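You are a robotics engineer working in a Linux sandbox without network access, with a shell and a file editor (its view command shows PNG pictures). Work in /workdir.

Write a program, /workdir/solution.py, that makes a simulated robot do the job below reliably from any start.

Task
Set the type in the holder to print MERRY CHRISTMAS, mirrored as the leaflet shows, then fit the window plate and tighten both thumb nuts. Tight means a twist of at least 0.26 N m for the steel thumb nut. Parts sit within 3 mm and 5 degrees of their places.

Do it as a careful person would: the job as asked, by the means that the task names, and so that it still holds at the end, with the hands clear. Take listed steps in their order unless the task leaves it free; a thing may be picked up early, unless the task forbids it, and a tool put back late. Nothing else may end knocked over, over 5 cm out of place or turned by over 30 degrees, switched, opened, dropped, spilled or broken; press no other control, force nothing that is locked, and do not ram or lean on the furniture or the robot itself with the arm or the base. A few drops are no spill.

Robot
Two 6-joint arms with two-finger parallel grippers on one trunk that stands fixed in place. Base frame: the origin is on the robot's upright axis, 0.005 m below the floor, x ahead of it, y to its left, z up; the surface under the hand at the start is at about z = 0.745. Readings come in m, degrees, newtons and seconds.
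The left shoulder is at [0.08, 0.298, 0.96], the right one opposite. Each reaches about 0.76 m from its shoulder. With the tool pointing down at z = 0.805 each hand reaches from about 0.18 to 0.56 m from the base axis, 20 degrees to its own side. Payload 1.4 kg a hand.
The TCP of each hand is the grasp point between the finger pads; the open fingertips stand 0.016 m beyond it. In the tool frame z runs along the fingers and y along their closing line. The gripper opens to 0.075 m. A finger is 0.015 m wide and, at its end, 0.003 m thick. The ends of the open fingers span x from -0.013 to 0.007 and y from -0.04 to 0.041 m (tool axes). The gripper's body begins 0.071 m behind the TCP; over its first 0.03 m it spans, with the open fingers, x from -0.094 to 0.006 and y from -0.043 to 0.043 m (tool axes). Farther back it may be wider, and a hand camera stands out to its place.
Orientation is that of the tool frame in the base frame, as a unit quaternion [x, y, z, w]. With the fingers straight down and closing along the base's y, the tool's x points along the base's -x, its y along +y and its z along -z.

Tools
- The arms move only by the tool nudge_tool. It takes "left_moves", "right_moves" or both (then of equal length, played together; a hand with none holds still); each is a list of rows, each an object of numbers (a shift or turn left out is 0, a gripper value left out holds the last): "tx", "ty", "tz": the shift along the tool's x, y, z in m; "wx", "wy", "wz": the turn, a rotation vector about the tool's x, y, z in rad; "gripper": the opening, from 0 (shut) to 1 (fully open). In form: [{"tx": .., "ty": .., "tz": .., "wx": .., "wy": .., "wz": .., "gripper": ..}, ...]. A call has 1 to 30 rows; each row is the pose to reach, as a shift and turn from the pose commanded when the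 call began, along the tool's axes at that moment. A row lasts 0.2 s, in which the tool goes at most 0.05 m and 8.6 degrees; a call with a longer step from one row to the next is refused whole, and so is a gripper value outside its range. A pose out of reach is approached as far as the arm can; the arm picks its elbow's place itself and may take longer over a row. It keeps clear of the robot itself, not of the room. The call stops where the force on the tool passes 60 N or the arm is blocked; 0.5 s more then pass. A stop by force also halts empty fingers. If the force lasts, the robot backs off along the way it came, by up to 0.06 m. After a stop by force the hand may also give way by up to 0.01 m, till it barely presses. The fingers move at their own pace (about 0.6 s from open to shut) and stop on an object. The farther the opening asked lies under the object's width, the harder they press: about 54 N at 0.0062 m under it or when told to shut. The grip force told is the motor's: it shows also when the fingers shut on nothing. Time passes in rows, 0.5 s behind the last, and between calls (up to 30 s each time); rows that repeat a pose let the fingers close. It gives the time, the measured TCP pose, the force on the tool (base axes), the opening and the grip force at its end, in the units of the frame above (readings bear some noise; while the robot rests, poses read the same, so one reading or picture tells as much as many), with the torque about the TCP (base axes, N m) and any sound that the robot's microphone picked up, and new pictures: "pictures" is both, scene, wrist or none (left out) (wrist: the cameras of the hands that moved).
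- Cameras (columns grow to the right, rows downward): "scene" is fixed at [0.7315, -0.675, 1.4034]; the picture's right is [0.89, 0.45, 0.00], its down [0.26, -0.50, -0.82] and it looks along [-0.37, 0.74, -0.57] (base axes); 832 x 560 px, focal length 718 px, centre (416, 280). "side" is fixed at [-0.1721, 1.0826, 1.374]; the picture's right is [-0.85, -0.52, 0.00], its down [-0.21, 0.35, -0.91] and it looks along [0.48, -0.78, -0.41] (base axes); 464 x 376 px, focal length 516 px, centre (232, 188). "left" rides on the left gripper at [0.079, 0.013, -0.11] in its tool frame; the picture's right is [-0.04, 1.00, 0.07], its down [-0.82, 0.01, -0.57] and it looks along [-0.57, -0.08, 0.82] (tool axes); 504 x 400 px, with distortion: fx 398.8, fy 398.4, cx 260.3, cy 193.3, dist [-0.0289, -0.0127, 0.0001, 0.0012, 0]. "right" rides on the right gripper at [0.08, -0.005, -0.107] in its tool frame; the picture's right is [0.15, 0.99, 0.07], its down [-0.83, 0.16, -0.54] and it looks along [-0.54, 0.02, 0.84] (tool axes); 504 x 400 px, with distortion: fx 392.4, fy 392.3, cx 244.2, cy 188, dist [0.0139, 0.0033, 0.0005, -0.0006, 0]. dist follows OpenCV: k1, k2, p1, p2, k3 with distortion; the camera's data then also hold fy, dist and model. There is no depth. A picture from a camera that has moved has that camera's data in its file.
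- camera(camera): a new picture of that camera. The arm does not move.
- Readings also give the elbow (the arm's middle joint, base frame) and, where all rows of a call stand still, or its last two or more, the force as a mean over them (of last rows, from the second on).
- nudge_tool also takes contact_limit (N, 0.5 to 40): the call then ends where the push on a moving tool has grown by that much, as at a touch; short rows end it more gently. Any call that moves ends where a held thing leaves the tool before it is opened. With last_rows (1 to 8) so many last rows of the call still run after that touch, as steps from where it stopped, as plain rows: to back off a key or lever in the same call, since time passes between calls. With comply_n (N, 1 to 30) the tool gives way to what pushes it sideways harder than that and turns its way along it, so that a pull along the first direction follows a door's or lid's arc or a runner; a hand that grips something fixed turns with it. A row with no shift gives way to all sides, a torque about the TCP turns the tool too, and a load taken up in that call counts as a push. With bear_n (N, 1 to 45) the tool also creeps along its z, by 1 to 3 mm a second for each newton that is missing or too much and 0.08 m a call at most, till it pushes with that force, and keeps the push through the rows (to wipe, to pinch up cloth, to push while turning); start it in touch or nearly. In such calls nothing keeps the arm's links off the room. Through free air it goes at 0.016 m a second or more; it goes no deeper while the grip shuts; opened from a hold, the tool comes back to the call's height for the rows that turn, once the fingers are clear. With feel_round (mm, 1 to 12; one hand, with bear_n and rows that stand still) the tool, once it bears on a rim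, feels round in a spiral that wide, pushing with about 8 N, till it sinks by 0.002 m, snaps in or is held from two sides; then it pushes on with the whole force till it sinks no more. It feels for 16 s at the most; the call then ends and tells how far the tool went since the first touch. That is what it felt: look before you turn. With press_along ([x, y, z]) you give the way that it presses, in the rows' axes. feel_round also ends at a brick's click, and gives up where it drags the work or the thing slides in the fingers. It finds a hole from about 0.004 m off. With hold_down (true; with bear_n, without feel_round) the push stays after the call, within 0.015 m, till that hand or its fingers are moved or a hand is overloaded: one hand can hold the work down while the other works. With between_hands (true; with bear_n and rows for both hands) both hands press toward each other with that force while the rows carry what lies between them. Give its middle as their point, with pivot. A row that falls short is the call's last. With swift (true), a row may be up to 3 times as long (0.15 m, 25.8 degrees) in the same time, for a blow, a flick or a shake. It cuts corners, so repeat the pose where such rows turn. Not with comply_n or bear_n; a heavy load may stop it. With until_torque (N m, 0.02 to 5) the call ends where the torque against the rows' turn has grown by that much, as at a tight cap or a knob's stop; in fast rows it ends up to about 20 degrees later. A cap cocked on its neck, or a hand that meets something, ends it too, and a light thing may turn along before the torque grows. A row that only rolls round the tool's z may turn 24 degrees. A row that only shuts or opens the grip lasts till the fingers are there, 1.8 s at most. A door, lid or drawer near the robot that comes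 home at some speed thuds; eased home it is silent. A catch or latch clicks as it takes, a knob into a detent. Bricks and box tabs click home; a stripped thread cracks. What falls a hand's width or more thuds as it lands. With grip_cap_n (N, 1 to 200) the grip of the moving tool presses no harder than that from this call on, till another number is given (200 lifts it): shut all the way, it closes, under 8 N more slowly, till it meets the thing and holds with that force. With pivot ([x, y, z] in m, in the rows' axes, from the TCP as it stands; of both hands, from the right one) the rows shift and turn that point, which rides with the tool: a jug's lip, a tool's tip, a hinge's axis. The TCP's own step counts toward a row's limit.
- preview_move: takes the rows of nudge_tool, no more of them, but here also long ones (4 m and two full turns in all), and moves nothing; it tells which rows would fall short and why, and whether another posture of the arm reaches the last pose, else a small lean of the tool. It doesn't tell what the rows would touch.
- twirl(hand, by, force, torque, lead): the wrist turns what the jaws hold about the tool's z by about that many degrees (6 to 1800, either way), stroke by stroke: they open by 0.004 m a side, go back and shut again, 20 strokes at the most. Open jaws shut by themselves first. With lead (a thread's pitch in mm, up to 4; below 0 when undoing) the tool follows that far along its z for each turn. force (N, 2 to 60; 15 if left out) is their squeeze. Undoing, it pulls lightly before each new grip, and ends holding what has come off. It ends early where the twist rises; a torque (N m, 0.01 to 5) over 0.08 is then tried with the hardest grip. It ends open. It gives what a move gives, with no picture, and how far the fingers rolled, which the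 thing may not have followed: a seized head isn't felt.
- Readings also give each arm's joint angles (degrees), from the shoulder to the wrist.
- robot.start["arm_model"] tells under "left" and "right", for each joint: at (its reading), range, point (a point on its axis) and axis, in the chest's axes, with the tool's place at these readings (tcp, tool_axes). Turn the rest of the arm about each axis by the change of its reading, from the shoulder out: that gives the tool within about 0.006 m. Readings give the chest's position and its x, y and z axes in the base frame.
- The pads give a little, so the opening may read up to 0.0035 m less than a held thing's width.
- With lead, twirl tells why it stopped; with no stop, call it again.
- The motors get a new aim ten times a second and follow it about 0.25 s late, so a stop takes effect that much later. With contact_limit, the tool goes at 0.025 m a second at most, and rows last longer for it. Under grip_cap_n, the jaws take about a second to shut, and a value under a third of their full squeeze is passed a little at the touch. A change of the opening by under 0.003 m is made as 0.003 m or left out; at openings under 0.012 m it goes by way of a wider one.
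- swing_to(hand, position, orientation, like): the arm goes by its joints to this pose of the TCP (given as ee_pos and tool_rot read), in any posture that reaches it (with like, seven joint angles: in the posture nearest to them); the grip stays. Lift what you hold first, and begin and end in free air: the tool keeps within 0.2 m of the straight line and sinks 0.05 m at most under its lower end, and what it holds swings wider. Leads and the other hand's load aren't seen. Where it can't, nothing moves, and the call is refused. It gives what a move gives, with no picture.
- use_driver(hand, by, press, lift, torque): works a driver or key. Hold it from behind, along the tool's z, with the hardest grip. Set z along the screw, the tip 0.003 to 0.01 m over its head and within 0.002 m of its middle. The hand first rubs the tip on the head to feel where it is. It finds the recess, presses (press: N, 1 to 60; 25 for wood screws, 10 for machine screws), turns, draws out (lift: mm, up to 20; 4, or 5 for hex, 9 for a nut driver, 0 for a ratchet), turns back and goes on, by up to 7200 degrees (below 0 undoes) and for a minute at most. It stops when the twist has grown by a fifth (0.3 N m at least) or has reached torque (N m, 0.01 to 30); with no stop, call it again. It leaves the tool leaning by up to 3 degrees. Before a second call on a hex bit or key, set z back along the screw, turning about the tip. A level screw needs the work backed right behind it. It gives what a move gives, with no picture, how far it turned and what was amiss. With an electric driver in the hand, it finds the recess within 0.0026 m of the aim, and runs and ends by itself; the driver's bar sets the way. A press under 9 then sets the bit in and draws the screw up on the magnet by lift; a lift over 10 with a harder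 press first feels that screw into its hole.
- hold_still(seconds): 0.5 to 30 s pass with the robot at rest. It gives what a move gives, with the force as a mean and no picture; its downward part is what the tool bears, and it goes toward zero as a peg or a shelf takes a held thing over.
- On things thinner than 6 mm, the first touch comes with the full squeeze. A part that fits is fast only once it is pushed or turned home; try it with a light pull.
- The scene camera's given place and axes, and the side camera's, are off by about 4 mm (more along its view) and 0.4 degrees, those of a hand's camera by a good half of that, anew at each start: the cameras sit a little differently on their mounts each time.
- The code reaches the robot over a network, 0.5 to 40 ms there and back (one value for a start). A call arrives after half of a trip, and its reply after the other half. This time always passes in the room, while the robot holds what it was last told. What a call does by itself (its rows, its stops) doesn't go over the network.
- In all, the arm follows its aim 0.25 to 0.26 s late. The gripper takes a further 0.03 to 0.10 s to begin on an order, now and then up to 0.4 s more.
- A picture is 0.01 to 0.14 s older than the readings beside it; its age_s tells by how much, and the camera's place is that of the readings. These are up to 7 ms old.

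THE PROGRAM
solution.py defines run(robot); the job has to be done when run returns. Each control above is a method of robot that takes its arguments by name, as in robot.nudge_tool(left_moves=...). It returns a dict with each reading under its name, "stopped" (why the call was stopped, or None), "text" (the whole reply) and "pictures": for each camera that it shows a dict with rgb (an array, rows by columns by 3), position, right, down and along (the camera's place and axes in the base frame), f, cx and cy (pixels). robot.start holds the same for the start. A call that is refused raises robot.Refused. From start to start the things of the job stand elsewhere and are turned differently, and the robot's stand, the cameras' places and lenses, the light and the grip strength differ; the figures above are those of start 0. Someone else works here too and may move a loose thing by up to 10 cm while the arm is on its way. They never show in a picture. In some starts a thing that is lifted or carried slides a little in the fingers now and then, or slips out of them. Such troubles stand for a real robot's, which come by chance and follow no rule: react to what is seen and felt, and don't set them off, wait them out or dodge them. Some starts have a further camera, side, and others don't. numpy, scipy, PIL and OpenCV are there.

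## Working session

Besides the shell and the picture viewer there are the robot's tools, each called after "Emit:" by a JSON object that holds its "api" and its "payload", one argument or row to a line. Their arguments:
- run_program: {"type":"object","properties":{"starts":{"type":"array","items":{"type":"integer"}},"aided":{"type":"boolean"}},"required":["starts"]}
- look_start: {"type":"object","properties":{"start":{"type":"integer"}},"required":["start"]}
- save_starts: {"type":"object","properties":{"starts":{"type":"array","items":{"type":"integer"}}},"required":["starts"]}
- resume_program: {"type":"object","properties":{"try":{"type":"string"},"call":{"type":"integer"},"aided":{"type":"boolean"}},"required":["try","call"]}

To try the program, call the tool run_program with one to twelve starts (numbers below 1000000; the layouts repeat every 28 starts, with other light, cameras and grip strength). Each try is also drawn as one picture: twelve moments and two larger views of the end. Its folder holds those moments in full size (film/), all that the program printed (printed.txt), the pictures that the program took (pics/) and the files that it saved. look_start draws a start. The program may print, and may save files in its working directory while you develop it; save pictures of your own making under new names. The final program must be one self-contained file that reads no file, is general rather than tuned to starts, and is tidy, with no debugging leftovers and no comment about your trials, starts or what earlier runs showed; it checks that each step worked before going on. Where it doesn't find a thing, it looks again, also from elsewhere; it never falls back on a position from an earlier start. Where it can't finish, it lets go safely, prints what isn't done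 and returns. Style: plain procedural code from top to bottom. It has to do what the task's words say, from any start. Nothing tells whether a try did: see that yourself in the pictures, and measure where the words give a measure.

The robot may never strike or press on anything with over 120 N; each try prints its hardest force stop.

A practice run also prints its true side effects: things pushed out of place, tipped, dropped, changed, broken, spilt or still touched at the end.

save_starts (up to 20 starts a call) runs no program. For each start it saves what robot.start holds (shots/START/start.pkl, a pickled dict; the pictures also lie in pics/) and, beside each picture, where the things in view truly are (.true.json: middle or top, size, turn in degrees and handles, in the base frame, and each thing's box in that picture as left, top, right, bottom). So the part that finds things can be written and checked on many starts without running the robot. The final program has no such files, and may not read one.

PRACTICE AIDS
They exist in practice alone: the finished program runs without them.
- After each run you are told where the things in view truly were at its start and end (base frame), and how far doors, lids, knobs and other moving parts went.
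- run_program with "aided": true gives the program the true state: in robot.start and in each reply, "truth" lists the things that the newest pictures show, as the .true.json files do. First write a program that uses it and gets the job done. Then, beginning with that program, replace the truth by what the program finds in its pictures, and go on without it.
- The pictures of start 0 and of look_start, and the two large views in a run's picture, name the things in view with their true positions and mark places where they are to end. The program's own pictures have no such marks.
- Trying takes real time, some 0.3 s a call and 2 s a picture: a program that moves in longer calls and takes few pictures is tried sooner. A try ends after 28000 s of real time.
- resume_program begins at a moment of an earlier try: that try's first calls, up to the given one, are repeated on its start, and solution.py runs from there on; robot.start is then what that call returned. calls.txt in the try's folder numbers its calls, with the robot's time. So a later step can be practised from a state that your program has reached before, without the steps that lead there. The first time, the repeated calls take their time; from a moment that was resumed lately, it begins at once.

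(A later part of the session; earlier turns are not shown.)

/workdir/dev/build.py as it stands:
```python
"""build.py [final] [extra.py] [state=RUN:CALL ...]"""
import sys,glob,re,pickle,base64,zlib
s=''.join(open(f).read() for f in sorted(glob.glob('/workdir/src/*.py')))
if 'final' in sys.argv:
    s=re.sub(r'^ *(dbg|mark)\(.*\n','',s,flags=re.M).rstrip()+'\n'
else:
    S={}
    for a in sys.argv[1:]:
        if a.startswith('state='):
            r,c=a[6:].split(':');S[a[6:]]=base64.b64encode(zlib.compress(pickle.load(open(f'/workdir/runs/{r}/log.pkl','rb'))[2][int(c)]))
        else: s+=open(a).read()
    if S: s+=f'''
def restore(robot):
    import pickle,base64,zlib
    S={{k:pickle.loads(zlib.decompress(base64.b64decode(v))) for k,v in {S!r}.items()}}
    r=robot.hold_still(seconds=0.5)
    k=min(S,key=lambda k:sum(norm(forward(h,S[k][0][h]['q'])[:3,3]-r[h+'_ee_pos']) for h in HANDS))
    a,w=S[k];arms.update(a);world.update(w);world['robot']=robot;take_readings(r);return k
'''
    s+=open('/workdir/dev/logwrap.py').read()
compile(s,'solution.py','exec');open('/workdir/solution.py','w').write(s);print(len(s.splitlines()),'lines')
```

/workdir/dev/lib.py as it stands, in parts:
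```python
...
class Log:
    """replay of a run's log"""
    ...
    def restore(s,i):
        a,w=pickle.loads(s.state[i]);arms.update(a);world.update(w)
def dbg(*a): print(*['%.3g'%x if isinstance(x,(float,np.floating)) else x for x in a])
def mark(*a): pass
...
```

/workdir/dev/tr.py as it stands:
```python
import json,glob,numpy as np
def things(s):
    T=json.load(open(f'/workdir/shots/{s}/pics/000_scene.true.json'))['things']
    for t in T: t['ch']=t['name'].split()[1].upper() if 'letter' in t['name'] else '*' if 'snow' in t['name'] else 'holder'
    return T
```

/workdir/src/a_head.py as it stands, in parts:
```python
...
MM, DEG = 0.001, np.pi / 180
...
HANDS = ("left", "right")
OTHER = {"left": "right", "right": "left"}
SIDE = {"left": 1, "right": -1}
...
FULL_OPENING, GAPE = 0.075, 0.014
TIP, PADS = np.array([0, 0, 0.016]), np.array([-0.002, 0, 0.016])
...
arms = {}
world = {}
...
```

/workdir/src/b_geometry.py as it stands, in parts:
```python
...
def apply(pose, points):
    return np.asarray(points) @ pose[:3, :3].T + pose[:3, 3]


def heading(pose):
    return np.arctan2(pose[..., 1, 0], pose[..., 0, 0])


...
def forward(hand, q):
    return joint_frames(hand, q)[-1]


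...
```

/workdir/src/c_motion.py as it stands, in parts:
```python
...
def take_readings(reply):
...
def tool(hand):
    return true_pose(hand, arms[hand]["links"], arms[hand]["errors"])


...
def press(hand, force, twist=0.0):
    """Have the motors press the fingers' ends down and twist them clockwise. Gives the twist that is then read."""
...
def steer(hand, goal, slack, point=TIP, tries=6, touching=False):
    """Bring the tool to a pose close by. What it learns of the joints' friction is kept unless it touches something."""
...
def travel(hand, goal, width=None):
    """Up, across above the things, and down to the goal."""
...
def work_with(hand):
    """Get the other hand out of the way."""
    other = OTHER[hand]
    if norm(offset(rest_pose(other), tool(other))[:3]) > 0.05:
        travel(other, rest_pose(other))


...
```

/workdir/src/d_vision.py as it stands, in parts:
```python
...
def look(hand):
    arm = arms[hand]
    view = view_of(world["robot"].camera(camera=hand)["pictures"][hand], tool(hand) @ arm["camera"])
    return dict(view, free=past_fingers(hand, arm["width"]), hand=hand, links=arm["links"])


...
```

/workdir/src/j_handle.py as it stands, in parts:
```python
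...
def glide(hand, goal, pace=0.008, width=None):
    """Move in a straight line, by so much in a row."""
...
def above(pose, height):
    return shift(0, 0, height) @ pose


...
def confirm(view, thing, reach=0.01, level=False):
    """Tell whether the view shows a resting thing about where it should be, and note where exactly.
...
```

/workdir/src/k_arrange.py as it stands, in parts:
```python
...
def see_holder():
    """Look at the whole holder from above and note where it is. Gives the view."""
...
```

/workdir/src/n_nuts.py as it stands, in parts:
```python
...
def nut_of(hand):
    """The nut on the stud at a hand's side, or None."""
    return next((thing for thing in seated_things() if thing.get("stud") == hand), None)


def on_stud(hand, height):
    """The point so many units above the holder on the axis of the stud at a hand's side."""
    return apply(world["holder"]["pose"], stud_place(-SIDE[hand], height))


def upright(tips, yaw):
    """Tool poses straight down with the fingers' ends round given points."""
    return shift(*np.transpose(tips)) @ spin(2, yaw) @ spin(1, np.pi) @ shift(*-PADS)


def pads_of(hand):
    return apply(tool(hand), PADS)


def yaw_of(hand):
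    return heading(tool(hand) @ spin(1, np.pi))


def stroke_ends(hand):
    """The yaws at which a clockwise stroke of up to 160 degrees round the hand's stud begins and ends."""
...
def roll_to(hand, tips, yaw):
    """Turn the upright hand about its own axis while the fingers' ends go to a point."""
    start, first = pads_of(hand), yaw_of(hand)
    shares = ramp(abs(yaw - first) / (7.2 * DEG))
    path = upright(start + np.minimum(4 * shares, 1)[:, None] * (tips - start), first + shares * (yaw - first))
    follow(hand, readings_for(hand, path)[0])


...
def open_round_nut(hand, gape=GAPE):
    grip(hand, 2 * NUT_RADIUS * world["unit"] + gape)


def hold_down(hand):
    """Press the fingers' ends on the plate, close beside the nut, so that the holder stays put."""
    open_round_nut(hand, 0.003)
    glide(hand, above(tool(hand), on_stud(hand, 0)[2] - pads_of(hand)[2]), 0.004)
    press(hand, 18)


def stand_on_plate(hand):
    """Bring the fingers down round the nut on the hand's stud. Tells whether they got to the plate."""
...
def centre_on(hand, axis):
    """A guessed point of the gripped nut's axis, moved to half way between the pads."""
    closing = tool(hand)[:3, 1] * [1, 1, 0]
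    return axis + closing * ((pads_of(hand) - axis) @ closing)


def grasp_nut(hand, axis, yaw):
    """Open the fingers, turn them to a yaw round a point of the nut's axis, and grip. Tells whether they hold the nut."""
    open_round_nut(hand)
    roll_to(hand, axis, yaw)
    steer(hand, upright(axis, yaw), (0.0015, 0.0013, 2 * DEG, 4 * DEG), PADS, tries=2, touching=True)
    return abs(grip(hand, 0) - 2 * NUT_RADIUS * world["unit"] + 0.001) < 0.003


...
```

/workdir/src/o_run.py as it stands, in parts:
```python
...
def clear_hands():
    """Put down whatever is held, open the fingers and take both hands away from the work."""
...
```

```bash
cd /workdir/dev && cat > u3.py <<'E'
from lib import *
import re
for run in sys.argv[1:]:
    L=Log(run);T=open(f'/workdir/runs/{L.run}/dbg.txt').read()
    st=[(int(a),h) for a,h in re.findall(r'\[(\d+)\]   standing (left|right)',T)]
    L.restore(max(i for i in L.state if i<=st[0][0]));Z={};F={};Q={};Y={}
    for i in range(st[0][0]-12,len(L.calls)):
        n,k,r=L.calls[i]
        if isinstance(r,str) or 'left_ee_pos' not in r: continue
        take_readings(r)
        for h in HANDS:
            if h+'_moves' in k: Z[i+1,h]=pads_of(h)[2]/MM;F[i+1,h]=r[h+'_wrist_force'][2];Q[i+1,h]=r[h+'_ft_torque'][2] if arms[h]['width']<0.0285*world['unit']/MM and r[h+'_finger_force']>20 and len(k[h+'_moves'])==4 else 0
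    for h in HANDS:
        c=[a for a,b in st if b==h][0];z0=Z[c-1,h]
        nx=min(i for i,b in Z if b==h and i>c)
        tw=[(i,Q[i,b],Z[i,b]-z0,F[i,b]) for i,b in Z if b==h and abs(Q[i,b])>0.15]
        groups=[];
        for t in tw:
            if groups and t[0]==groups[-1][-1][0]+1: groups[-1].append(t)
            else: groups.append([t])
        print(L.run[9:],h[0],'touch F%.0f pressed %.1f F%.0f eased %.1f F%.0f |'%(F[c-1,h],Z[c,h]-z0,F[c,h],Z[nx,h]-z0,F[nx,h]),' '.join('[%.2f..%.2f z%.1f>%.1f]'%(g[0][1],max(g,key=lambda t:abs(t[1]))[1],g[0][2],g[-1][2]) for g in (groups if len(groups)<6 else groups[:2]+groups[-3:])))
E
python u3.py $(cd ../runs; ls -d 034_*)
```

```text
11 l touch F2 pressed -3.8 F28 eased -1.8 F9 | [0.39..0.62 z0.8>0.1] [0.59..0.67 z0.4>0.1] [-0.54..-0.54 z0.1>-0.5]
11 r touch F4 pressed -5.1 F28 eased -1.9 F9 | [0.39..0.66 z0.7>0.2] [0.67..0.68 z0.5>0.2] [-0.52..-0.52 z1.5>1.2]
13 l touch F5 pressed -3.0 F29 eased -1.2 F9 | [0.42..0.67 z2.4>2.1] [0.71..0.74 z2.1>2.0] [-0.56..-0.56 z1.3>1.0]
13 r touch F2 pressed -1.2 F30 eased -0.3 F8 | [0.57..0.67 z3.8>3.8] [0.68..0.74 z3.7>3.6] [-0.55..-0.56 z3.7>3.6]
15 l touch F3 pressed -2.9 F29 eased -1.4 F9 | [0.32..0.51 z1.2>-0.9] [0.44..0.58 z1.2>-1.1] [0.38..0.58 z2.0>-0.7] [0.33..0.53 z0.9>-1.1] [-0.34..-0.49 z0.2>-0.9]
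15 r touch F4 pressed -4.4 F26 eased -1.4 F7 | [0.41..0.53 z1.3>-0.9] [0.40..0.52 z1.1>-1.0] [0.36..0.51 z0.5>-0.9] [0.45..0.52 z0.1>-1.2] [-0.35..-0.38 z0.8>-1.0]
18 l touch F3 pressed -1.6 F30 eased -1.1 F9 | [0.43..0.56 z2.4>-0.4] [0.57..0.57 z3.0>-0.4] [0.47..0.58 z2.3>-0.3] [0.38..0.66 z1.7>-0.9] [-0.42..-0.56 z2.4>0.9]
18 r touch F2 pressed -3.4 F29 eased -1.1 F9 | [0.38..0.48 z2.6>0.4] [0.46..0.68 z1.4>-0.5] [0.42..0.58 z2.5>-0.1] [-0.47..-0.54 z2.4>0.9]
2 l touch F4 pressed -3.0 F27 eased -1.3 F8 | [0.50..0.62 z3.2>2.7] [0.70..0.70 z2.7>2.5] [-0.56..-0.56 z2.7>2.5]
2 r touch F5 pressed -0.8 F31 eased -0.3 F9 | [0.57..0.68 z3.6>3.4] [0.63..0.66 z2.9>2.8] [-0.53..-0.54 z2.6>2.5]
20 l touch F4 pressed -3.4 F28 eased -1.5 F8 | [0.32..0.62 z2.5>1.7] [0.65..0.65 z2.2>1.9] [-0.61..-0.61 z1.5>0.9]
20 r touch F2 pressed -3.6 F27 eased -1.4 F9 | [0.33..0.59 z1.9>1.5] [0.64..0.64 z1.8>1.5] [0.68..0.68 z0.7>0.5] [-0.52..-0.52 z1.6>0.9]
21 l touch F4 pressed -3.8 F26 eased -1.6 F7 | [0.27..0.46 z1.8>-0.4] [0.32..0.46 z1.6>-0.6] [0.48..0.55 z0.9>-1.0] [0.41..0.48 z1.5>-0.7] [-0.34..-0.38 z0.8>-0.9]
21 r touch F3 pressed -3.2 F28 eased -1.0 F9 | [0.30..0.51 z1.8>-0.2] [0.31..0.49 z2.5>-0.4] [0.37..0.72 z1.4>-0.7] [0.41..0.60 z1.8>-0.5] [-0.39..-0.45 z1.5>-0.6]
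23 l touch F3 pressed -1.1 F31 eased -0.7 F10 | [0.62..0.70 z3.5>3.4] [0.70..0.77 z3.7>3.6] [-0.55..-0.57 z3.4>3.3]
23 r touch F2 pressed -5.2 F26 eased -2.2 F10 | [0.50..0.66 z0.4>0.2] [0.66..0.66 z0.1>-0.1] [-0.28..-0.28 z0.8>0.1]
4 l touch F3 pressed -2.5 F30 eased -1.3 F9 | [0.38..0.59 z1.4>-0.5] [0.50..0.60 z0.4>-0.9] [-0.45..-0.59 z0.0>-0.8]
4 r touch F5 pressed -2.2 F29 eased -0.7 F8 | [0.54..0.62 z0.8>-0.3] [0.46..0.58 z1.2>-0.2] [0.46..0.64 z1.2>-0.1] [-0.43..-0.52 z1.6>0.2]
8 l touch F3 pressed -3.6 F28 eased -1.7 F8 | [0.57..0.61 z0.2>-0.1] [0.70..0.70 z-0.1>-0.3] [-0.57..-0.61 z-1.0>-1.3]
8 r touch F4 pressed -2.8 F29 eased -1.1 F9 | [0.27..0.58 z2.0>1.4] [0.57..0.62 z1.4>1.3] [0.65..0.65 z0.7>0.5] [-0.56..-0.56 z1.2>0.7]
```

```bash
cd /workdir && python - <<'E'
import re,glob
for f in sorted(glob.glob('runs/034_*/dbg.txt')):
    out=[];lag=[];n=0;cur=None
    for l in open(f):
        m=re.match(r'\[(\d+)\] +part (\S+)',l)
        if m: lag.append(float(m[2]));n+=1;cur=None
        m=re.match(r'\[(\d+)\] +twist \[ *(\S+) +(\S+) *\] (\S+)',l)
        if m:
            if cur is None or int(m[1])!=last+1:
                cur=[m[2]];out.append(('\n   n%d %s '%(n,lag[-2:]) if n else '',cur));n=0
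            cur.append(m[3]);last=int(m[1])
    print(f[9:16],''.join(a+'('+' '.join(x[1:] for x in b)+')' for a,b in out)[:520])
E
```

```text
start11 
   n49 [-1.24, 0.34] (.39 .39 .46 .49 .53 .61 .62)
   n49 [-0.688, 0.0159] (.39 .46 .45 .51 .53 .54 .59 .66)(.59 .67)(.67 .68)
start13 
   n59 [-0.904, 0.632] (.42 .46 .51 .49 .55 .58 .62 .67)
   n60 [-0.299, 0.916] (.57 .56 .57 .65 .67)(.71 .74)(.68 .74)
start15 
   n47 [-0.268, 0.837] (.32 .25 .45 .37 .36 .45 .49 .51 .42 .43 .45)(.44 .39 .35 .25 .43 .38 .38 .55 .55 .58 .51)(.38 .3 .45 .4 .29 .29 .44 .4 .48 .58 .48)
   n47 [-0.324, 0.94] (.41 .44 .47 .5 .42 .27 .4 .45 .46 .42 .53)(.4 .41 .36 .47 .52 .36 .38 .36 .42 .35 .48)(.3 .41 .38 .4 .5 .54 .39 .52 .43 .51 .33)(.32 .31 .41 .34 .44 .5 .48 .42 .31 .43 .34)(.45 .31 .31 .39 .38 .48 .52 .47 .48 .41 .43)(.52 .42 .27 .34 .48 .47 .46 .52 .49 .51 .4)(.33 .35 .36 .42 .49 .39 .48 .37 .53 .43 .47)
   n2 [-0.318, 0.0] (.32 .37 .4 .
start18 
   n44 [-0.454, 0.709] (.43 .43 .41 .43 .43 .5 .5 .42 .46 .46 .56)(.57 .43 .32 .37 .44 .36 .41 .51 .42 .36 .41)(.51 .56 .46 .27 .46 .44 .39 .47 .55 .51 .44)(.38 .49 .5 .42 .31 .4 .45 .43 .48 .56 .54)(.47 .34 .53 .54 .37 .32 .49 .43 .34 .56 .58)
   n44 [-0.471, 0.674] (.38 .41 .41 .4 .35 .47 .48 .45 .4 .36 .47)(.46 .53 .41 .27 .37 .47 .43 .47 .54 .63 .68)(.38 .5 .44 .45 .54 .45 .37 .57 .52 .66 .57)(.42 .42 .42 .5 .42 .3 .4 .47 .44 .49 .58)
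start2/ 
   n48 [-0.722, 0.878] (.5 .52 .52 .6 .62)
   n48 [-0.519, 1.01] (.57 .61 .68)(.7 .68)(.63 .66)
start20 
   n50 [-0.246, 0.461] (.32 .38 .41 .4 .42 .46 .5 .54 .58 .62 .61)
   n50 [-0.746, 0.0334] (.33 .35 .39 .41 .41 .48 .53 .49 .56 .56 .59)(.64 .64)(.65 .64)(.68 .68)
start21 
   n45 [-0.878, -0.188] (.27 .35 .31 .28 .35 .4 .34 .35 .46 .45 .44)(.32 .4 .27 .37 .44 .39 .35 .4 .46 .32 .45)(.26 .36 .35 .31 .48 .43 .34 .31 .37 .39 .46)(.31 .25 .42 .34 .38 .49 .43 .43 .39 .46 .31)(.44 .31 .33 .35 .34 .45 .5 .39 .27 .42 .63)(.48 .32 .21 .41 .39 .4 .44 .48 .55 .35 .53)
   n45 [-0.769, -0.101] (.3 .33 .37 .27 .37 .41 .43 .42 .37 .43 .51)(.31 .42 .38 .38 .49 .44 .33 .39 .45 .41 .42)(.31 .38 .4 .41 .4 .52 .4 .43 .36 .49 .6)(.46 .3 .34 .46 .35 .4 .47 .46 .33 .44 .45)(.51 .41 .29 .34 .45 .41 .48 .49
start23 
   n60 [-0.311, 0.968] (.62 .7)
   n60 [-0.483, 0.51] (.5 .55 .56 .61 .66)(.7 .77)(.66 .65)
start4/ 
   n61 [-0.898, 0.354] (.38 .33 .42 .46 .47 .46 .39 .55 .59 .59)
   n62 [-0.267, 1.49] (.54 .52 .56 .5 .48 .51 .52 .57 .61 .49 .62)(.5 .4 .44 .53 .6 .6)(.46 .45 .46 .56 .53 .48 .52 .47 .55 .58 .4)(.46 .52 .44 .49 .61 .64)
start8/ 
   n57 [-0.371, 1.9] (.57 .61 .61)
   n56 [-0.378, -0.0669] (.27 .3 .31 .36 .4 .38 .46 .46 .54 .58 .58)(.57 .59 .62)(.7 .66)(.65 .64)
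```

```bash
cd /workdir && cat > dev/r4.py <<'E'
def run(robot):
    restore(robot);h='right';a=arms[h];a.update(command=forward(h,a['q']),aim=a['q'],unsure=True)
    def seq(name,signs,f=4):
        print(name,'z%.1f'%(pads_of(h)[2]/MM),*['%.2f@%.0f'%(press(h,f,0.65*s),yaw_of(h)/DEG) for s in signs],'z%.1f'%(pads_of(h)[2]/MM));press(h,0)
    axis=pads_of(h)
    seq('as is',[-1,-1,1,1,1])
    for dz,yaw in ((0.003,110),(0.003,20),(0,-20),(0,110)):
        grasp_nut(h,axis+[0,0,dz],yaw*DEG);seq(f'{dz} {yaw}',[1,1,-1,-1],4 if dz==0 else 0)
E
python dev/build.py dev/r4.py state=034_start23:1361
```

```text
2645 lines
```

Emit:
{"api": "resume_program", "payload": {
  "try": "034_start23",
  "call": 1356,
  "aided": true
}}

```text
start 23: the program ran to its end; ended at 2705 s after 42 calls; force stops 0; side effects: ty plate is still touched; ty nut is still touched; picture: runs/036_start23/film.png
truly, at the start (base frame, m): wooden type holder middle [0.524, 0.083, 0.764], turned -93.0 degrees; snowflake type block middle [0.582, -0.147, 0.759], turned -156.0 degrees; letter m type block middle [0.547, 0.238, 0.759], turned 171.0 degrees; letter e type block middle [0.416, 0.157, 0.759], turned 134.0 degrees; letter r type block middle [0.368, 0.22, 0.752], turned 180.0 degrees; letter r type block middle [0.313, 0.02, 0.752], turned -127.0 degrees; letter y type block middle [0.417, -0.257, 0.752], turned -121.0 degrees; snowflake type block middle [0.461, 0.427, 0.752], turned 177.0 degrees; letter c type block middle [0.512, -0.243, 0.759], turned 90.0 degrees; letter h type block middle [0.36, 0.117, 0.749], turned 72.0 degrees; letter r type block middle [0.303, 0.068, 0.752], turned 150.0 degrees; letter i type block middle [0.403, -0.133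, 0.752], turned -29.0 degrees; letter s type block middle [0.257, 0.195, 0.752], turned 1.0 degrees; letter t type block middle [0.364, 0.041, 0.749], turned 110.0 degrees; letter m type block middle [0.436, 0.025, 0.759], turned 1.0 degrees; letter a type block middle [0.624, 0.35, 0.759], turned -114.0 degrees
truly, at the end (base frame, m): wooden type holder middle [0.347, -0.006, 0.756], turned -90.0 degrees; snowflake type block middle [0.368, 0.046, 0.765], turned -90.0 degrees; letter m type block middle [0.327, 0.03, 0.765], turned -90.0 degrees; letter e type block middle [0.368, -0.024, 0.765], turned -90.0 degrees; letter r type block middle [0.327, -0.041, 0.765], turned -90.0 degrees; letter r type block middle [0.368, 0.012, 0.765], turned -90.0 degrees; letter y type block middle [0.368, 0.029, 0.765], turned -90.0 degrees; snowflake type block middle [0.368, -0.058, 0.765], turned 90.0 degrees; letter c type block middle [0.327, -0.075, 0.765], turned -90.0 degrees; letter h type block middle [0.327, -0.058, 0.765], turned 90.0 degrees; letter r type block middle [0.368, -0.006, 0.765], turned -90.0 degrees; letter i type block middle [0.327, -0.024, 0.765], turned 90.0 degrees; letter s type block middle [0.327, -0.006, 0.765], turned -90.0 degrees; letter t type block middle [0.327, 0.013, 0.765], turned -90.0 degrees; letter m type block middle [0.368, -0.041, 0.765], turned -90.0 degrees; letter a type block middle [0.327, 0.047, 0.765], turned -90.0 degrees
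as is z763.2 -0.54@107 -0.56@112 0.64@108 0.69@105 0.73@102 z761.0
0.003 110 z765.7 0.72@107 0.74@104 -0.60@108 -0.58@113 z766.0
0.003 20 z766.3 0.69@17 0.72@13 -0.60@17 -0.56@22 z766.2
0 -20 z763.1 0.68@-24 0.69@-27 -0.57@-24 -0.53@-19 z761.1
0 110 z762.3 0.66@107 0.66@103 -0.61@107 -0.54@112 z760.5
real 231 cpu 0 MB 95
```

```bash
cd /workdir && cat > dev/r4.py <<'E'
def run(robot):
    restore(robot);h='right';a=arms[h]
    def seq(name,signs,f=4):
        print(name,'z%.1f'%(pads_of(h)[2]/MM),*['%.2f@%.0f'%(press(h,f,0.65*s),yaw_of(h)/DEG) for s in signs],'z%.1f'%(pads_of(h)[2]/MM));press(h,0)
    see_holder();stand_on_plate('left')
    travel(h, upright(on_stud(h, 45), 10*DEG), FULL_OPENING);confirm(look(h), world["holder"], 0.014)
    axis=np.r_[on_stud(h,0)[:2],0.7655]
    glide(h,upright(axis,10*DEG),width=0.04)
    for yaw in (10,-70): grasp_nut(h,axis,yaw*DEG);axis=centre_on(h,axis)
    seq('direct',[-1,-1,1,1,1,1])
    for k in range(2):
        open_round_nut(h);roll_to(h,axis,10*DEG);hold_down(h);robot.hold_still(seconds=30);press(h,1)
        for yaw in (50,-20): grasp_nut(h,axis,yaw*DEG);axis=centre_on(h,axis)
        seq('after standing',[-1,-1,1,1,1])
E
python dev/build.py dev/r4.py state=034_start23:1373
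```

```text
2651 lines
```

Emit:
{"api": "resume_program", "payload": {
  "try": "034_start23",
  "call": 1373,
  "aided": true
}}

```text
start 23: the program ran to its end; ended at 2843 s after 67 calls; force stops 0; side effects: ty plate is still touched; ty nut is still touched; picture: runs/037_start23/film.png
truly, at the start (base frame, m): wooden type holder middle [0.524, 0.083, 0.764], turned -93.0 degrees; snowflake type block middle [0.582, -0.147, 0.759], turned -156.0 degrees; letter m type block middle [0.547, 0.238, 0.759], turned 171.0 degrees; letter e type block middle [0.416, 0.157, 0.759], turned 134.0 degrees; letter r type block middle [0.368, 0.22, 0.752], turned 180.0 degrees; letter r type block middle [0.313, 0.02, 0.752], turned -127.0 degrees; letter y type block middle [0.417, -0.257, 0.752], turned -121.0 degrees; snowflake type block middle [0.461, 0.427, 0.752], turned 177.0 degrees; letter c type block middle [0.512, -0.243, 0.759], turned 90.0 degrees; letter h type block middle [0.36, 0.117, 0.749], turned 72.0 degrees; letter r type block middle [0.303, 0.068, 0.752], turned 150.0 degrees; letter i type block middle [0.403, -0.133, 0.752], turned -29.0 degrees; letter s type block middle [0.257, 0.195, 0.752], turned 1.0 degrees; letter t type block middle [0.364, 0.041, 0.749], turned 110.0 degrees; letter m type block middle [0.436, 0.025, 0.759], turned 1.0 degrees; letter a type block middle [0.624, 0.35, 0.759], turned -114.0 degrees
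truly, at the end (base frame, m): wooden type holder middle [0.349, -0.003, 0.756], turned -91.0 degrees; snowflake type block middle [0.37, 0.048, 0.765], turned -91.0 degrees; letter m type block middle [0.329, 0.032, 0.765], turned -91.0 degrees; letter e type block middle [0.369, -0.022, 0.765], turned -91.0 degrees; letter r type block middle [0.328, -0.038, 0.765], turned -91.0 degrees; letter r type block middle [0.37, 0.014, 0.765], turned -91.0 degrees; letter y type block middle [0.37, 0.031, 0.765], turned -91.0 degrees; snowflake type block middle [0.369, -0.056, 0.765], turned 89.0 degrees; letter c type block middle [0.327, -0.072, 0.765], turned -91.0 degrees; letter h type block middle [0.327, -0.056, 0.765], turned 89.0 degrees; letter r type block middle [0.369, -0.004, 0.765], turned -91.0 degrees; letter i type block middle [0.328, -0.021, 0.765], turned 89.0 degrees; letter s type block middle [0.328, -0.003, 0.765], turned -91.0 degrees; letter t type block middle [0.329, 0.015, 0.765], turned -91.0 degrees; letter m type block middle [0.369, -0.039, 0.765], turned -91.0 degrees; letter a type block middle [0.329, 0.049, 0.765], turned -91.0 degrees
direct z765.4 -0.28@-66 -0.20@-61 0.35@-66 0.34@-71 0.36@-76 0.38@-81 z762.7
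after standing z765.4 -0.27@-15 -0.22@-9 0.42@-14 0.38@-20 0.37@-25 z763.1
after standing z764.9 -0.35@-15 -0.33@-9 0.43@-14 0.40@-20 0.38@-25 z762.7
real 441 cpu 1 MB 138
```

```bash
cd /workdir && cat > dev/r4.py <<'E'
def run(robot):
    restore(robot)
    def probe(name,h):
        press(h,1);axis=pads_of(h)+[0,0,0.006]
        for yaw in (60,-10): grasp_nut(h,axis,yaw*DEG);axis=centre_on(h,axis)
        print(name,h,*['%.2f@%.0f'%(press(h,0,0.65*s),yaw_of(h)/DEG) for s in (-1,1,1)]);press(h,0)
        open_round_nut(h);roll_to(h,axis,-10*DEG*SIDE[h]);hold_down(h)
    probe('first','right')
    for k in range(2):
        for h in HANDS: press(h,0);open_round_nut(h);glide(h,above(tool(h),0.045),0.012)
        robot.hold_still(seconds=20)
        for h in HANDS: stand_on_plate(h)
        probe('released','right');probe('released','left')
E
python dev/build.py dev/r4.py state=034_start23:1361
```

```text
2650 lines
```

Emit:
{"api": "resume_program", "payload": {
  "try": "034_start23",
  "call": 1361,
  "aided": true
}}

```text
start 23: the program ran to its end; ended at 2899 s after 136 calls; force stops 0; side effects: ty plate is still touched; picture: runs/038_start23/film.png
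truly, at the start (base frame, m): wooden type holder middle [0.524, 0.083, 0.764], turned -93.0 degrees; snowflake type block middle [0.582, -0.147, 0.759], turned -156.0 degrees; letter m type block middle [0.547, 0.238, 0.759], turned 171.0 degrees; letter e type block middle [0.416, 0.157, 0.759], turned 134.0 degrees; letter r type block middle [0.368, 0.22, 0.752], turned 180.0 degrees; letter r type block middle [0.313, 0.02, 0.752], turned -127.0 degrees; letter y type block middle [0.417, -0.257, 0.752], turned -121.0 degrees; snowflake type block middle [0.461, 0.427, 0.752], turned 177.0 degrees; letter c type block middle [0.512, -0.243, 0.759], turned 90.0 degrees; letter h type block middle [0.36, 0.117, 0.749], turned 72.0 degrees; letter r type block middle [0.303, 0.068, 0.752], turned 150.0 degrees; letter i type block middle [0.403, -0.133, 0.752], turned -29.0 degrees; letter s type block middle [0.257, 0.195, 0.752], turned 1.0 degrees; letter t type block middle [0.364, 0.041, 0.749], turned 110.0 degrees; letter m type block middle [0.436, 0.025, 0.759], turned 1.0 degrees; letter a type block middle [0.624, 0.35, 0.759], turned -114.0 degrees
truly, at the end (base frame, m): wooden type holder middle [0.348, -0.008, 0.756], turned -91.0 degrees; snowflake type block middle [0.369, 0.044, 0.765], turned -91.0 degrees; letter m type block middle [0.328, 0.028, 0.765], turned -91.0 degrees; letter e type block middle [0.368, -0.026, 0.765], turned -91.0 degrees; letter r type block middle [0.327, -0.042, 0.765], turned -91.0 degrees; letter r type block middle [0.369, 0.01, 0.765], turned -91.0 degrees; letter y type block middle [0.369, 0.027, 0.765], turned -91.0 degrees; snowflake type block middle [0.368, -0.06, 0.765], turned 89.0 degrees; letter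 c type block middle [0.326, -0.076, 0.765], turned -91.0 degrees; letter h type block middle [0.327, -0.059, 0.765], turned 89.0 degrees; letter r type block middle [0.368, -0.007, 0.765], turned -91.0 degrees; letter i type block middle [0.327, -0.025, 0.765], turned 89.0 degrees; letter s type block middle [0.327, -0.007, 0.765], turned -91.0 degrees; letter t type block middle [0.328, 0.011, 0.765], turned -91.0 degrees; letter m type block middle [0.368, -0.043, 0.765], turned -91.0 degrees; letter a type block middle [0.328, 0.045, 0.765], turned -91.0 degrees
first right -0.53@-6 0.67@-9 0.70@-13
released right -0.74@-7 0.84@-9 0.93@-12
released left -0.07@-2 0.06@-10 0.04@-18
released right -0.55@-6 0.69@-9 0.73@-13
released left -0.56@-5 0.68@-9 0.71@-12
real 630 cpu 2 MB 120
```

```bash
cd /workdir/dev && cat > u4.py <<'E'
from lib import *
Log('034_start23').restore(1361);L=Log(sys.argv[1]);lo,hi=map(int,sys.argv[2].split('-'))
for i,(n,k,r) in enumerate(L.calls[:hi]):
    if isinstance(r,str) or 'left_ee_pos' not in r: continue
    take_readings(r)
    for h in HANDS:
        if i>=lo and h+'_moves' in k: print(i+1,h[0],len(k[h+'_moves']),(pads_of(h)/MM).round(1),'%.0f w%.1f'%(yaw_of(h)/DEG,arms[h]['width']/MM),round(r[h+'_finger_force']),np.round(r[h+'_wrist_force']).astype(int),r[h+'_ft_torque'][2])
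E
python u4.py 038_start23 19-80; cat ../runs/038_start23/dbg.txt | grep -E "confirm|standing"
```

```text
20 l 3 [349.4 103.5 765.8] -11 w39.3 0 [ 0  0 -1] 0.0
21 l 7 [348.4 103.4 812.4] -11 w39.3 0 [ 1 -1  0] -0.01
22 r 4 [ 347.9 -118.4  760.8] 11 w28.5 0 [-2 -2  3] 0.03
23 r 3 [ 347.8 -117.3  761.2] 10 w39.6 0 [0 0 1] 0.03
24 r 7 [ 346.  -117.8  806.8] 11 w39.6 0 [ 0  0 -1] 0.0
26 l 8 [334.7 112.1 799.7] -10 w75.0 0 [-1  0 -1] 0.01
28 l 7 [342.5 107.5 778.8] -10 w38.9 0 [0 1 2] 0.1
29 l 4 [342.3 107.  778.8] -10 w38.9 0 [1 1 4] 0.03
30 l 4 [342.3 107.  778.7] -10 w38.9 0 [0 1 3] 0.06
31 l 4 [342.3 107.  778.7] -10 w38.9 0 [0 0 4] 0.02
32 l 3 [342.6 105.1 778.6] -10 w29.0 0 [-3  2  2] 0.04
33 l 7 [343.1 104.8 778.4] -10 w28.8 0 [-1  0  9] 0.08
34 l 4 [343.  105.6 776.5] -10 w28.8 0 [-3  2 30] 0.06
35 r 8 [ 344.6 -119.5  803.3] 10 w75.0 0 [-3 -2 -1] 0.0
37 r 8 [ 348.3 -120.5  770.1] 10 w39.1 0 [ 0 -1  0] 0.04
38 r 3 [ 349.6 -121.6  769.9] 10 w39.1 0 [ 1  1 -1] -0.01
39 r 3 [ 349.6 -120.7  769.9] 10 w28.1 1 [0 0 0] 0.02
40 r 6 [ 349.3 -120.6  761.7] 10 w28.1 0 [-1  0  1] 0.01
41 r 4 [ 347.1 -123.1  756.4] 10 w28.1 0 [ 1  1 25] -0.04
42 r 4 [ 348.9 -121.3  759.9] 10 w28.1 0 [ 0  0 10] -0.01
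43 r 3 [ 348.9 -117.7  760.2] 10 w38.9 0 [2 2 9] 0.0
44 r 13 [ 348.9 -123.1  765.2] 61 w39.1 0 [ 1  0 -1] 0.08
45 r 3 [ 349.  -121.5  765.1] 60 w39.1 0 [ 0  1 -2] 0.0
46 r 3 [ 349.2 -121.4  765. ] 60 w24.4 53 [2 0 0] -0.04
47 r 3 [ 349.3 -121.4  765. ] 60 w39.3 0 [ 1  2 -1] -0.03
48 r 15 [ 347.8 -119.6  765.8] -11 w39.3 0 [0 0 0] -0.05
49 r 3 [ 349.  -121.2  765.7] -9 w39.3 0 [ 0  1 -1] 0.03
50 r 3 [ 349.3 -120.4  765.7] -10 w24.4 54 [-2  0  0] -0.02
51 r 4 [ 348.6 -119.6  765.9] -7 w24.4 54 [ 0  1 -1] -0.74
52 r 4 [ 349.9 -120.2  765.6] -9 w24.4 54 [0 0 0] 0.84
53 r 4 [ 350.8 -120.7  765.5] -12 w24.4 54 [1 2 1] 0.93
54 r 4 [ 350.  -121.1  765.7] -12 w24.4 54 [-2 -2  0] 0.05
55 r 3 [ 350.3 -121.3  765.8] -12 w39.3 0 [ 1  0 -1] -0.02
56 r 8 [ 349.6 -122.   766. ] 11 w39.3 0 [ 0  1 -1] 0.1
57 r 3 [ 349.6 -121.9  766. ] 10 w28.3 0 [ 2  1 -1] 0.05
58 r 5 [ 348.2 -122.7  761.4] 10 w28.3 0 [-2 -2  1] -0.05
59 r 4 [ 347.  -124.4  756.6] 10 w28.3 0 [ 1  0 26] -0.12
60 l 4 [344.9 103.8 777.4] -10 w28.8 0 [-2  0  9] 0.02
61 l 3 [344.5 107.4 778. ] -10 w39.8 0 [-3  2  7] 0.0
62 l 15 [347.1 102.5 785. ] 61 w39.8 0 [-2  1  0] 0.07
63 l 3 [343.8 104.9 781.6] 60 w39.8 0 [ 0  0 -1] -0.05
64 l 3 [345.7 102.9 783.2] 60 w39.8 0 [ 1 -1 -1] 0.03
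65 l 3 [345.7 103.  783.2] 60 w0.0 41 [-1  1  0] 0.02
66 l 3 [345.6 103.  783.2] 60 w39.1 0 [-2  0  0] 0.0
67 l 15 [345.2 104.2 781.8] -10 w39.1 0 [ 1  0 -1] -0.06
68 l 3 [346.4 102.8 784.9] -10 w39.1 0 [ 0 -1  1] 0.01
69 l 3 [345.6 103.3 783.1] -10 w39.1 0 [ 0  0 -1] 0.02
70 l 3 [345.7 103.3 783.1] -10 w0.0 41 [0 0 0] 0.0
71 l 4 [346.5 100.  782.9] -2 w0.0 42 [ 1 -1  0] -0.07
72 l 4 [345.6 103.4 782.8] -10 w0.0 42 [0 0 0] 0.06
73 l 4 [344.2 104.5 782.8] -18 w0.0 42 [-1  0  0] 0.04
74 l 4 [344.2 104.5 782.8] -18 w0.0 42 [ 0  0 -1] 0.03
75 l 3 [344.2 104.5 782.8] -18 w39.1 0 [-1  0 -1] 0.0
76 l 6 [346.8 100.9 784.5] -9 w39.1 0 [-2  1  0] 0.03
77 l 3 [346.9 100.8 784.5] -9 w28.1 0 [ 0 -1  0] 0.05
78 l 10 [347.7 100.  778. ] -9 w27.8 0 [1 0 9] 0.06
79 l 4 [347.5 101.  775.7] -9 w27.8 0 [-4  3 29] 0.08
80 l 4 [347.4 100.3 777.9] -9 w28.1 0 [-3  1  2] 0.0
[27]   confirm holder 0.538 [-0.12 -7.52  3.17  0.78  0.4  -3.61]
[34]   standing left [0.75 0.26 8.88]
[36]   confirm holder 0.643 [ 3.68 -2.3  -3.15 -0.97 -0.35 -0.7 ]
[41]   standing right [-2.36 -1.82 -7.19]
[88]   confirm holder 0.633 [ 0.15 -0.52 -0.95  0.56 -0.31 -0.13]
[93]   standing left [ 1.28 -0.31  1.98]
[95]   confirm holder 0.642 [ 0.34  1.95  0.67 -0.28  0.2  -0.3 ]
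[100]   standing right [-1.27 -1.76 -5.99]
```

```bash
cd /workdir && cat > dev/r4.py <<'E'
def run(robot):
    restore(robot);L,R=HANDS
    def probe(name,h=R,signs=(-1,1),f=0):
        print(name,h[0],*['%.2f@%.0f'%(press(h,f,0.65*s),yaw_of(h)/DEG) for s in signs]);press(h,0)
    see_holder()
    for h in HANDS: stand_on_plate(h)
    ax={}
    def take_nut(h):
        press(h,1);axis=pads_of(h)+[0,0,0.006]
        for yaw in (-40,30): grasp_nut(h,axis,yaw*DEG);axis=centre_on(h,axis)
        ax[h]=axis
    take_nut(R);probe('L on plate')
    press(L,5);probe('L light')
    take_nut(L);probe('L grips');probe('both',L);probe('after L turned')
    press(L,18);probe('L presses nut');press(L,0);probe('L eased')
    probe('R presses',R,(-1,1),15)
    probe('tighten',R,[1]*12)
    probe('check');probe('check',L)
    robot.hold_still(seconds=30);probe('waited');probe('waited',L)
    for k in range(4):
        for h in HANDS: open_round_nut(h)
        robot.hold_still(seconds=10)
        for h in HANDS: grasp_nut(h,ax[h],0)
        probe('released');probe('released',L)
E
python dev/build.py dev/r4.py state=034_start23:1373
```

```text
2661 lines
```

Emit:
{"api": "resume_program", "payload": {
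  "try": "034_start23",
  "call": 1373,
  "aided": true
}}

```text
start 23: the program ran to its end; ended at 2951 s after 148 calls; force stops 0; side effects: ty nut is still touched; picture: runs/039_start23/film.png
truly, at the start (base frame, m): wooden type holder middle [0.524, 0.083, 0.764], turned -93.0 degrees; snowflake type block middle [0.582, -0.147, 0.759], turned -156.0 degrees; letter m type block middle [0.547, 0.238, 0.759], turned 171.0 degrees; letter e type block middle [0.416, 0.157, 0.759], turned 134.0 degrees; letter r type block middle [0.368, 0.22, 0.752], turned 180.0 degrees; letter r type block middle [0.313, 0.02, 0.752], turned -127.0 degrees; letter y type block middle [0.417, -0.257, 0.752], turned -121.0 degrees; snowflake type block middle [0.461, 0.427, 0.752], turned 177.0 degrees; letter c type block middle [0.512, -0.243, 0.759], turned 90.0 degrees; letter h type block middle [0.36, 0.117, 0.749], turned 72.0 degrees; letter r type block middle [0.303, 0.068, 0.752], turned 150.0 degrees; letter i type block middle [0.403, -0.133, 0.752], turned -29.0 degrees; letter s type block middle [0.257, 0.195, 0.752], turned 1.0 degrees; letter t type block middle [0.364, 0.041, 0.749], turned 110.0 degrees; letter m type block middle [0.436, 0.025, 0.759], turned 1.0 degrees; letter a type block middle [0.624, 0.35, 0.759], turned -114.0 degrees
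truly, at the end (base frame, m): wooden type holder middle [0.325, 0.001, 0.756], turned -103.0 degrees; snowflake type block middle [0.356, 0.046, 0.765], turned -102.0 degrees; letter m type block middle [0.313, 0.039, 0.765], turned -103.0 degrees; letter e type block middle [0.341, -0.022, 0.765], turned -102.0 degrees; letter r type block middle [0.297, -0.03, 0.765], turned -103.0 degrees; letter r type block middle [0.349, 0.013, 0.765], turned -103.0 degrees; letter y type block middle [0.353, 0.029, 0.765], turned -103.0 degrees; snowflake type block middle [0.334, -0.055, 0.765], turned 77.0 degrees; letter c type block middle [0.29, -0.062, 0.765], turned -103.0 degrees; letter h type block middle [0.293, -0.046, 0.765], turned 77.0 degrees; letter r type block middle [0.345, -0.005, 0.765], turned -103.0 degrees; letter i type block middle [0.301, -0.013, 0.765], turned 78.0 degrees; letter s type block middle [0.305, 0.005, 0.765], turned -103.0 degrees; letter t type block middle [0.309, 0.023, 0.765], turned -103.0 degrees; letter m type block middle [0.337, -0.038, 0.765], turned -103.0 degrees; letter a type block middle [0.316, 0.055, 0.765], turned -103.0 degrees
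L on plate r -0.28@36 0.36@31
L light r -0.29@37 0.38@31
L grips r -0.75@34 0.88@31
both l -0.90@32 0.89@30
after L turned r -0.69@35 0.82@31
L presses nut r -0.71@35 0.82@32
L eased r -0.67@36 0.81@32
R presses r -0.71@36 0.81@33
tighten r 0.85@30 0.87@27 0.88@24 0.91@22 0.90@19 0.97@17 0.95@15 0.98@13 1.02@11 0.88@9 0.89@6 0.88@4
check r -0.80@7 0.86@4
check l -0.91@30 0.89@28
waited r -0.82@7 0.82@4
waited l -0.81@30 0.93@27
released r -0.07@7 0.08@-0
released l -0.48@6 0.30@-0
released r -0.05@8 0.07@-0
released l -0.45@6 0.36@-0
released r -0.09@8 0.07@0
released l -0.36@6 0.30@0
released r -0.08@8 0.07@-0
released l -0.36@6 0.25@-0
real 602 cpu 1 MB 138
```

```bash
cd /workdir && grep -c SAID runs/039_start23/dbg.txt; cat > dev/r4.py <<'E'
def run(robot):
    restore(robot);L,R=HANDS;ax={}
    def probe(name,h=R,signs=(-1,1),f=0):
        print(name,h[0],*['%.2f@%.0f'%(press(h,f,0.65*s),yaw_of(h)/DEG) for s in signs],'w%.0f'%(arms[h]['width']/MM));press(h,0)
    def take_nut(h):
        press(h,1);axis=pads_of(h)+[0,0,0.006]
        for yaw in (-40,30): grasp_nut(h,axis,yaw*DEG);axis=centre_on(h,axis)
        ax[h]=axis
    def on_wood(h):
        p=apply(world['holder']['pose'],np.array([-116*SIDE[h],-30,0])*world['unit']);yaw=heading(world['holder']['pose'])+np.pi/2
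        glide(h,upright(p+[0,0,0.035],yaw),width=0.004);steer(h,upright(p+[0,0,0.02],yaw),(0.001,0.002,1.5*DEG,4*DEG),PADS,tries=3)
        glide(h,upright(p-[0,0,0.003],yaw),0.004);press(h,18);print('wood',((pads_of(h)-p)/MM).round(1))
    def off(h): press(h,0);glide(h,above(tool(h),0.035),0.012)
    see_holder()
    for h in HANDS: stand_on_plate(h)
    take_nut(R);probe('L on plate')
    for k in range(3):
        off(L);on_wood(L);probe('L on wood')
        off(L);stand_on_plate(L);probe('L on plate')
    open_round_nut(R);off(R);on_wood(R);take_nut(L);probe('R on wood',L)
    off(R);stand_on_plate(R);probe('R on plate',L)
E
python dev/build.py dev/r4.py state=034_start23:1373
```

```text
0
2658 lines
```

Emit:
{"api": "resume_program", "payload": {
  "try": "034_start23",
  "call": 1373,
  "aided": true
}}

```text
start 23: the program ran to its end; ended at 2866 s after 122 calls; force stops 0; side effects: ty plate is still touched; ty nut is still touched; ty nut is still touched; picture: runs/040_start23/film.png
truly, at the start (base frame, m): wooden type holder middle [0.524, 0.083, 0.764], turned -93.0 degrees; snowflake type block middle [0.582, -0.147, 0.759], turned -156.0 degrees; letter m type block middle [0.547, 0.238, 0.759], turned 171.0 degrees; letter e type block middle [0.416, 0.157, 0.759], turned 134.0 degrees; letter r type block middle [0.368, 0.22, 0.752], turned 180.0 degrees; letter r type block middle [0.313, 0.02, 0.752], turned -127.0 degrees; letter y type block middle [0.417, -0.257, 0.752], turned -121.0 degrees; snowflake type block middle [0.461, 0.427, 0.752], turned 177.0 degrees; letter c type block middle [0.512, -0.243, 0.759], turned 90.0 degrees; letter h type block middle [0.36, 0.117, 0.749], turned 72.0 degrees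; letter r type block middle [0.303, 0.068, 0.752], turned 150.0 degrees; letter i type block middle [0.403, -0.133, 0.752], turned -29.0 degrees; letter s type block middle [0.257, 0.195, 0.752], turned 1.0 degrees; letter t type block middle [0.364, 0.041, 0.749], turned 110.0 degrees; letter m type block middle [0.436, 0.025, 0.759], turned 1.0 degrees; letter a type block middle [0.624, 0.35, 0.759], turned -114.0 degrees
truly, at the end (base frame, m): wooden type holder middle [0.348, -0.004, 0.756], turned -91.0 degrees; snowflake type block middle [0.369, 0.048, 0.765], turned -91.0 degrees; letter m type block middle [0.328, 0.032, 0.765], turned -91.0 degrees; letter e type block middle [0.369, -0.022, 0.765], turned -91.0 degrees; letter r type block middle [0.327, -0.038, 0.765], turned -91.0 degrees; letter r type block middle [0.369, 0.014, 0.765], turned -91.0 degrees; letter y type block middle [0.369, 0.031, 0.765], turned -91.0 degrees; snowflake type block middle [0.368, -0.056, 0.765], turned 89.0 degrees; letter c type block middle [0.327, -0.072, 0.765], turned -91.0 degrees; letter h type block middle [0.327, -0.056, 0.765], turned 89.0 degrees; letter r type block middle [0.369, -0.004, 0.765], turned -91.0 degrees; letter i type block middle [0.327, -0.021, 0.765], turned 89.0 degrees; letter s type block middle [0.328, -0.003, 0.765], turned -91.0 degrees; letter t type block middle [0.328, 0.015, 0.765], turned -91.0 degrees; letter m type block middle [0.369, -0.039, 0.765], turned -91.0 degrees; letter a type block middle [0.328, 0.049, 0.765], turned -91.0 degrees
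L on plate r -0.28@36 0.38@31 w24
wood [ 1.9 -0.3  5.3]
L on wood r -0.72@34 0.76@31 w24
L on plate r -0.31@37 0.36@32 w24
wood [ 3.  -0.3  3.7]
L on wood r -0.69@35 0.84@32 w24
L on plate r -0.28@39 0.40@33 w24
wood [ 2.9 -0.6  4.8]
L on wood r -0.73@36 0.84@33 w24
L on plate r -0.32@40 0.39@34 w24
wood [-1.8 -2.6 -5.2]
R on wood l -0.97@31 0.88@30 w24
R on plate l -0.54@34 0.69@31 w24
real 488 cpu 2 MB 138
```

```bash
cd /workdir && cat > dev/r2.py <<'E'


def undo_test(signs=(-1,-1,-1,-1)):
    def on_wood(h):
        p=apply(world['holder']['pose'],np.array([-116*SIDE[h],-30,0])*world['unit']);yaw=heading(world['holder']['pose'])+np.pi/2
        travel(h,upright(p+[0,0,0.045],yaw),FULL_OPENING);confirm(look(h),world['holder'],0.014)
        p=apply(world['holder']['pose'],np.array([-116*SIDE[h],-30,0])*world['unit'])
        glide(h,upright(p+[0,0,0.025],yaw),width=0.004);steer(h,upright(p+[0,0,0.02],yaw),(0.001,0.002,1.5*DEG,4*DEG),PADS,tries=3)
        glide(h,upright(p-[0,0,0.003],yaw),0.004);press(h,18)
    def off(h): press(h,0);glide(h,above(tool(h),0.045),0.012)
    work_with('left');see_holder()
    for h in HANDS:
        on_wood(OTHER[h]);stand_on_plate(h)
        press(h,1);axis=pads_of(h)+[0,0,0.0055];first,last=stroke_ends(h)
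        for yaw in (last+150*DEG,last+80*DEG): grasp_nut(h,axis,yaw);axis=centre_on(h,axis)
        z=pads_of(h)[2]
        print('undo',h,*['%.2f'%-press(h,0,0.65*s) for s in signs],'w%.0f dz%.1f'%(arms[h]['width']/MM,(pads_of(h)[2]-z)/MM))
        press(h,0);open_round_nut(h);off(h);off(OTHER[h])
_job=run
def run(robot):
    _job(robot);mark('end')
    if all(nut_of(h) for h in HANDS):
        print([np.round(nut_of(h)['twists'],2).tolist() for h in HANDS])
        undo_test();clear_hands()
E
grep "MARK end" runs/034_start15/dbg.txt
(sed '/^_job=run/,$d' dev/r2.py; echo "def run(robot): restore(robot);undo_test([-1]*5+[1]*14)") > dev/r4.py
python dev/build.py dev/r4.py state=034_start15:$(grep "MARK end" runs/034_start15/dbg.txt | tr -dc 0-9)
```

```text
[1640] MARK end
2656 lines
```

Emit:
{"api": "resume_program", "payload": {
  "try": "034_start15",
  "call": 1640,
  "aided": true
}}

```text
start 15: the program ran to its end; ended at 3230 s after 103 calls; force stops 0; side effects: none; picture: runs/041_start15/film.png
truly, at the start (base frame, m): wooden type holder middle [0.464, 0.126, 0.77], turned -70.0 degrees; snowflake type block middle [0.351, 0.092, 0.759], turned -73.0 degrees; letter m type block middle [0.348, -0.186, 0.759], turned -117.0 degrees; letter e type block middle [0.653, 0.337, 0.756], turned 89.0 degrees; letter r type block middle [0.396, 0.114, 0.766], turned -95.0 degrees; letter r type block middle [0.449, 0.364, 0.766], turned 116.0 degrees; letter y type block middle [0.472, -0.055, 0.766], turned 138.0 degrees; snowflake type block middle [0.547, -0.025, 0.766], turned -178.0 degrees; letter c type block middle [0.516, -0.203, 0.766], turned 2.0 degrees; letter h type block middle [0.322, -0.145, 0.759], turned -152.0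 degrees; letter r type block middle [0.357, 0.055, 0.759], turned -107.0 degrees; letter i type block middle [0.459, -0.251, 0.759], turned -140.0 degrees; letter s type block middle [0.332, 0.153, 0.759], turned 72.0 degrees; letter t type block middle [0.383, 0.43, 0.766], turned -76.0 degrees; letter m type block middle [0.208, 0.24, 0.759], turned -169.0 degrees; letter a type block middle [0.628, -0.109, 0.766], turned 173.0 degrees
truly, at the end (base frame, m): wooden type holder middle [0.425, -0.006, 0.77], turned -88.0 degrees; snowflake type block middle [0.443, 0.041, 0.778], turned 92.0 degrees; letter m type block middle [0.446, -0.039, 0.778], turned -88.0 degrees; letter e type block middle [0.445, -0.023, 0.778], turned -88.0 degrees; letter r type block middle [0.444, 0.009, 0.778], turned -88.0 degrees; letter r type block middle [0.445, -0.007, 0.778], turned -88.0 degrees; letter y type block middle [0.444, 0.025, 0.778], turned -88.0 degrees; snowflake type block middle [0.446, -0.055, 0.778], turned 92.0 degrees; letter c type block middle [0.407, -0.072, 0.778], turned 92.0 degrees; letter h type block middle [0.407, -0.056, 0.778], turned -88.0 degrees; letter r type block middle [0.406, -0.04, 0.778], turned -88.0 degrees; letter i type block middle [0.406, -0.024, 0.778], turned -88.0 degrees; letter s type block middle [0.403, 0.058, 0.778], turned -88.0 degrees; letter t type block middle [0.405, 0.009, 0.778], turned -88.0 degrees; letter m type block middle [0.404, 0.026, 0.778], turned -88.0 degrees; letter a type block middle [0.404, 0.042, 0.778], turned -88.0 degrees
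undo left 0.40 0.37 0.31 0.49 0.43 -0.33 -0.47 -0.37 -0.44 -0.51 -0.23 -0.38 -0.02 -0.07 -0.07 -0.07 -0.07 -0.06 -0.05 w0 dz-0.4
undo right 0.42 0.49 0.34 0.35 0.41 -0.44 -0.53 -0.35 -0.27 -0.47 -0.39 -0.41 -0.50 -0.35 -0.30 -0.43 -0.29 0.03 -0.04 w0 dz-0.7
real 362 cpu 2 MB 137
```

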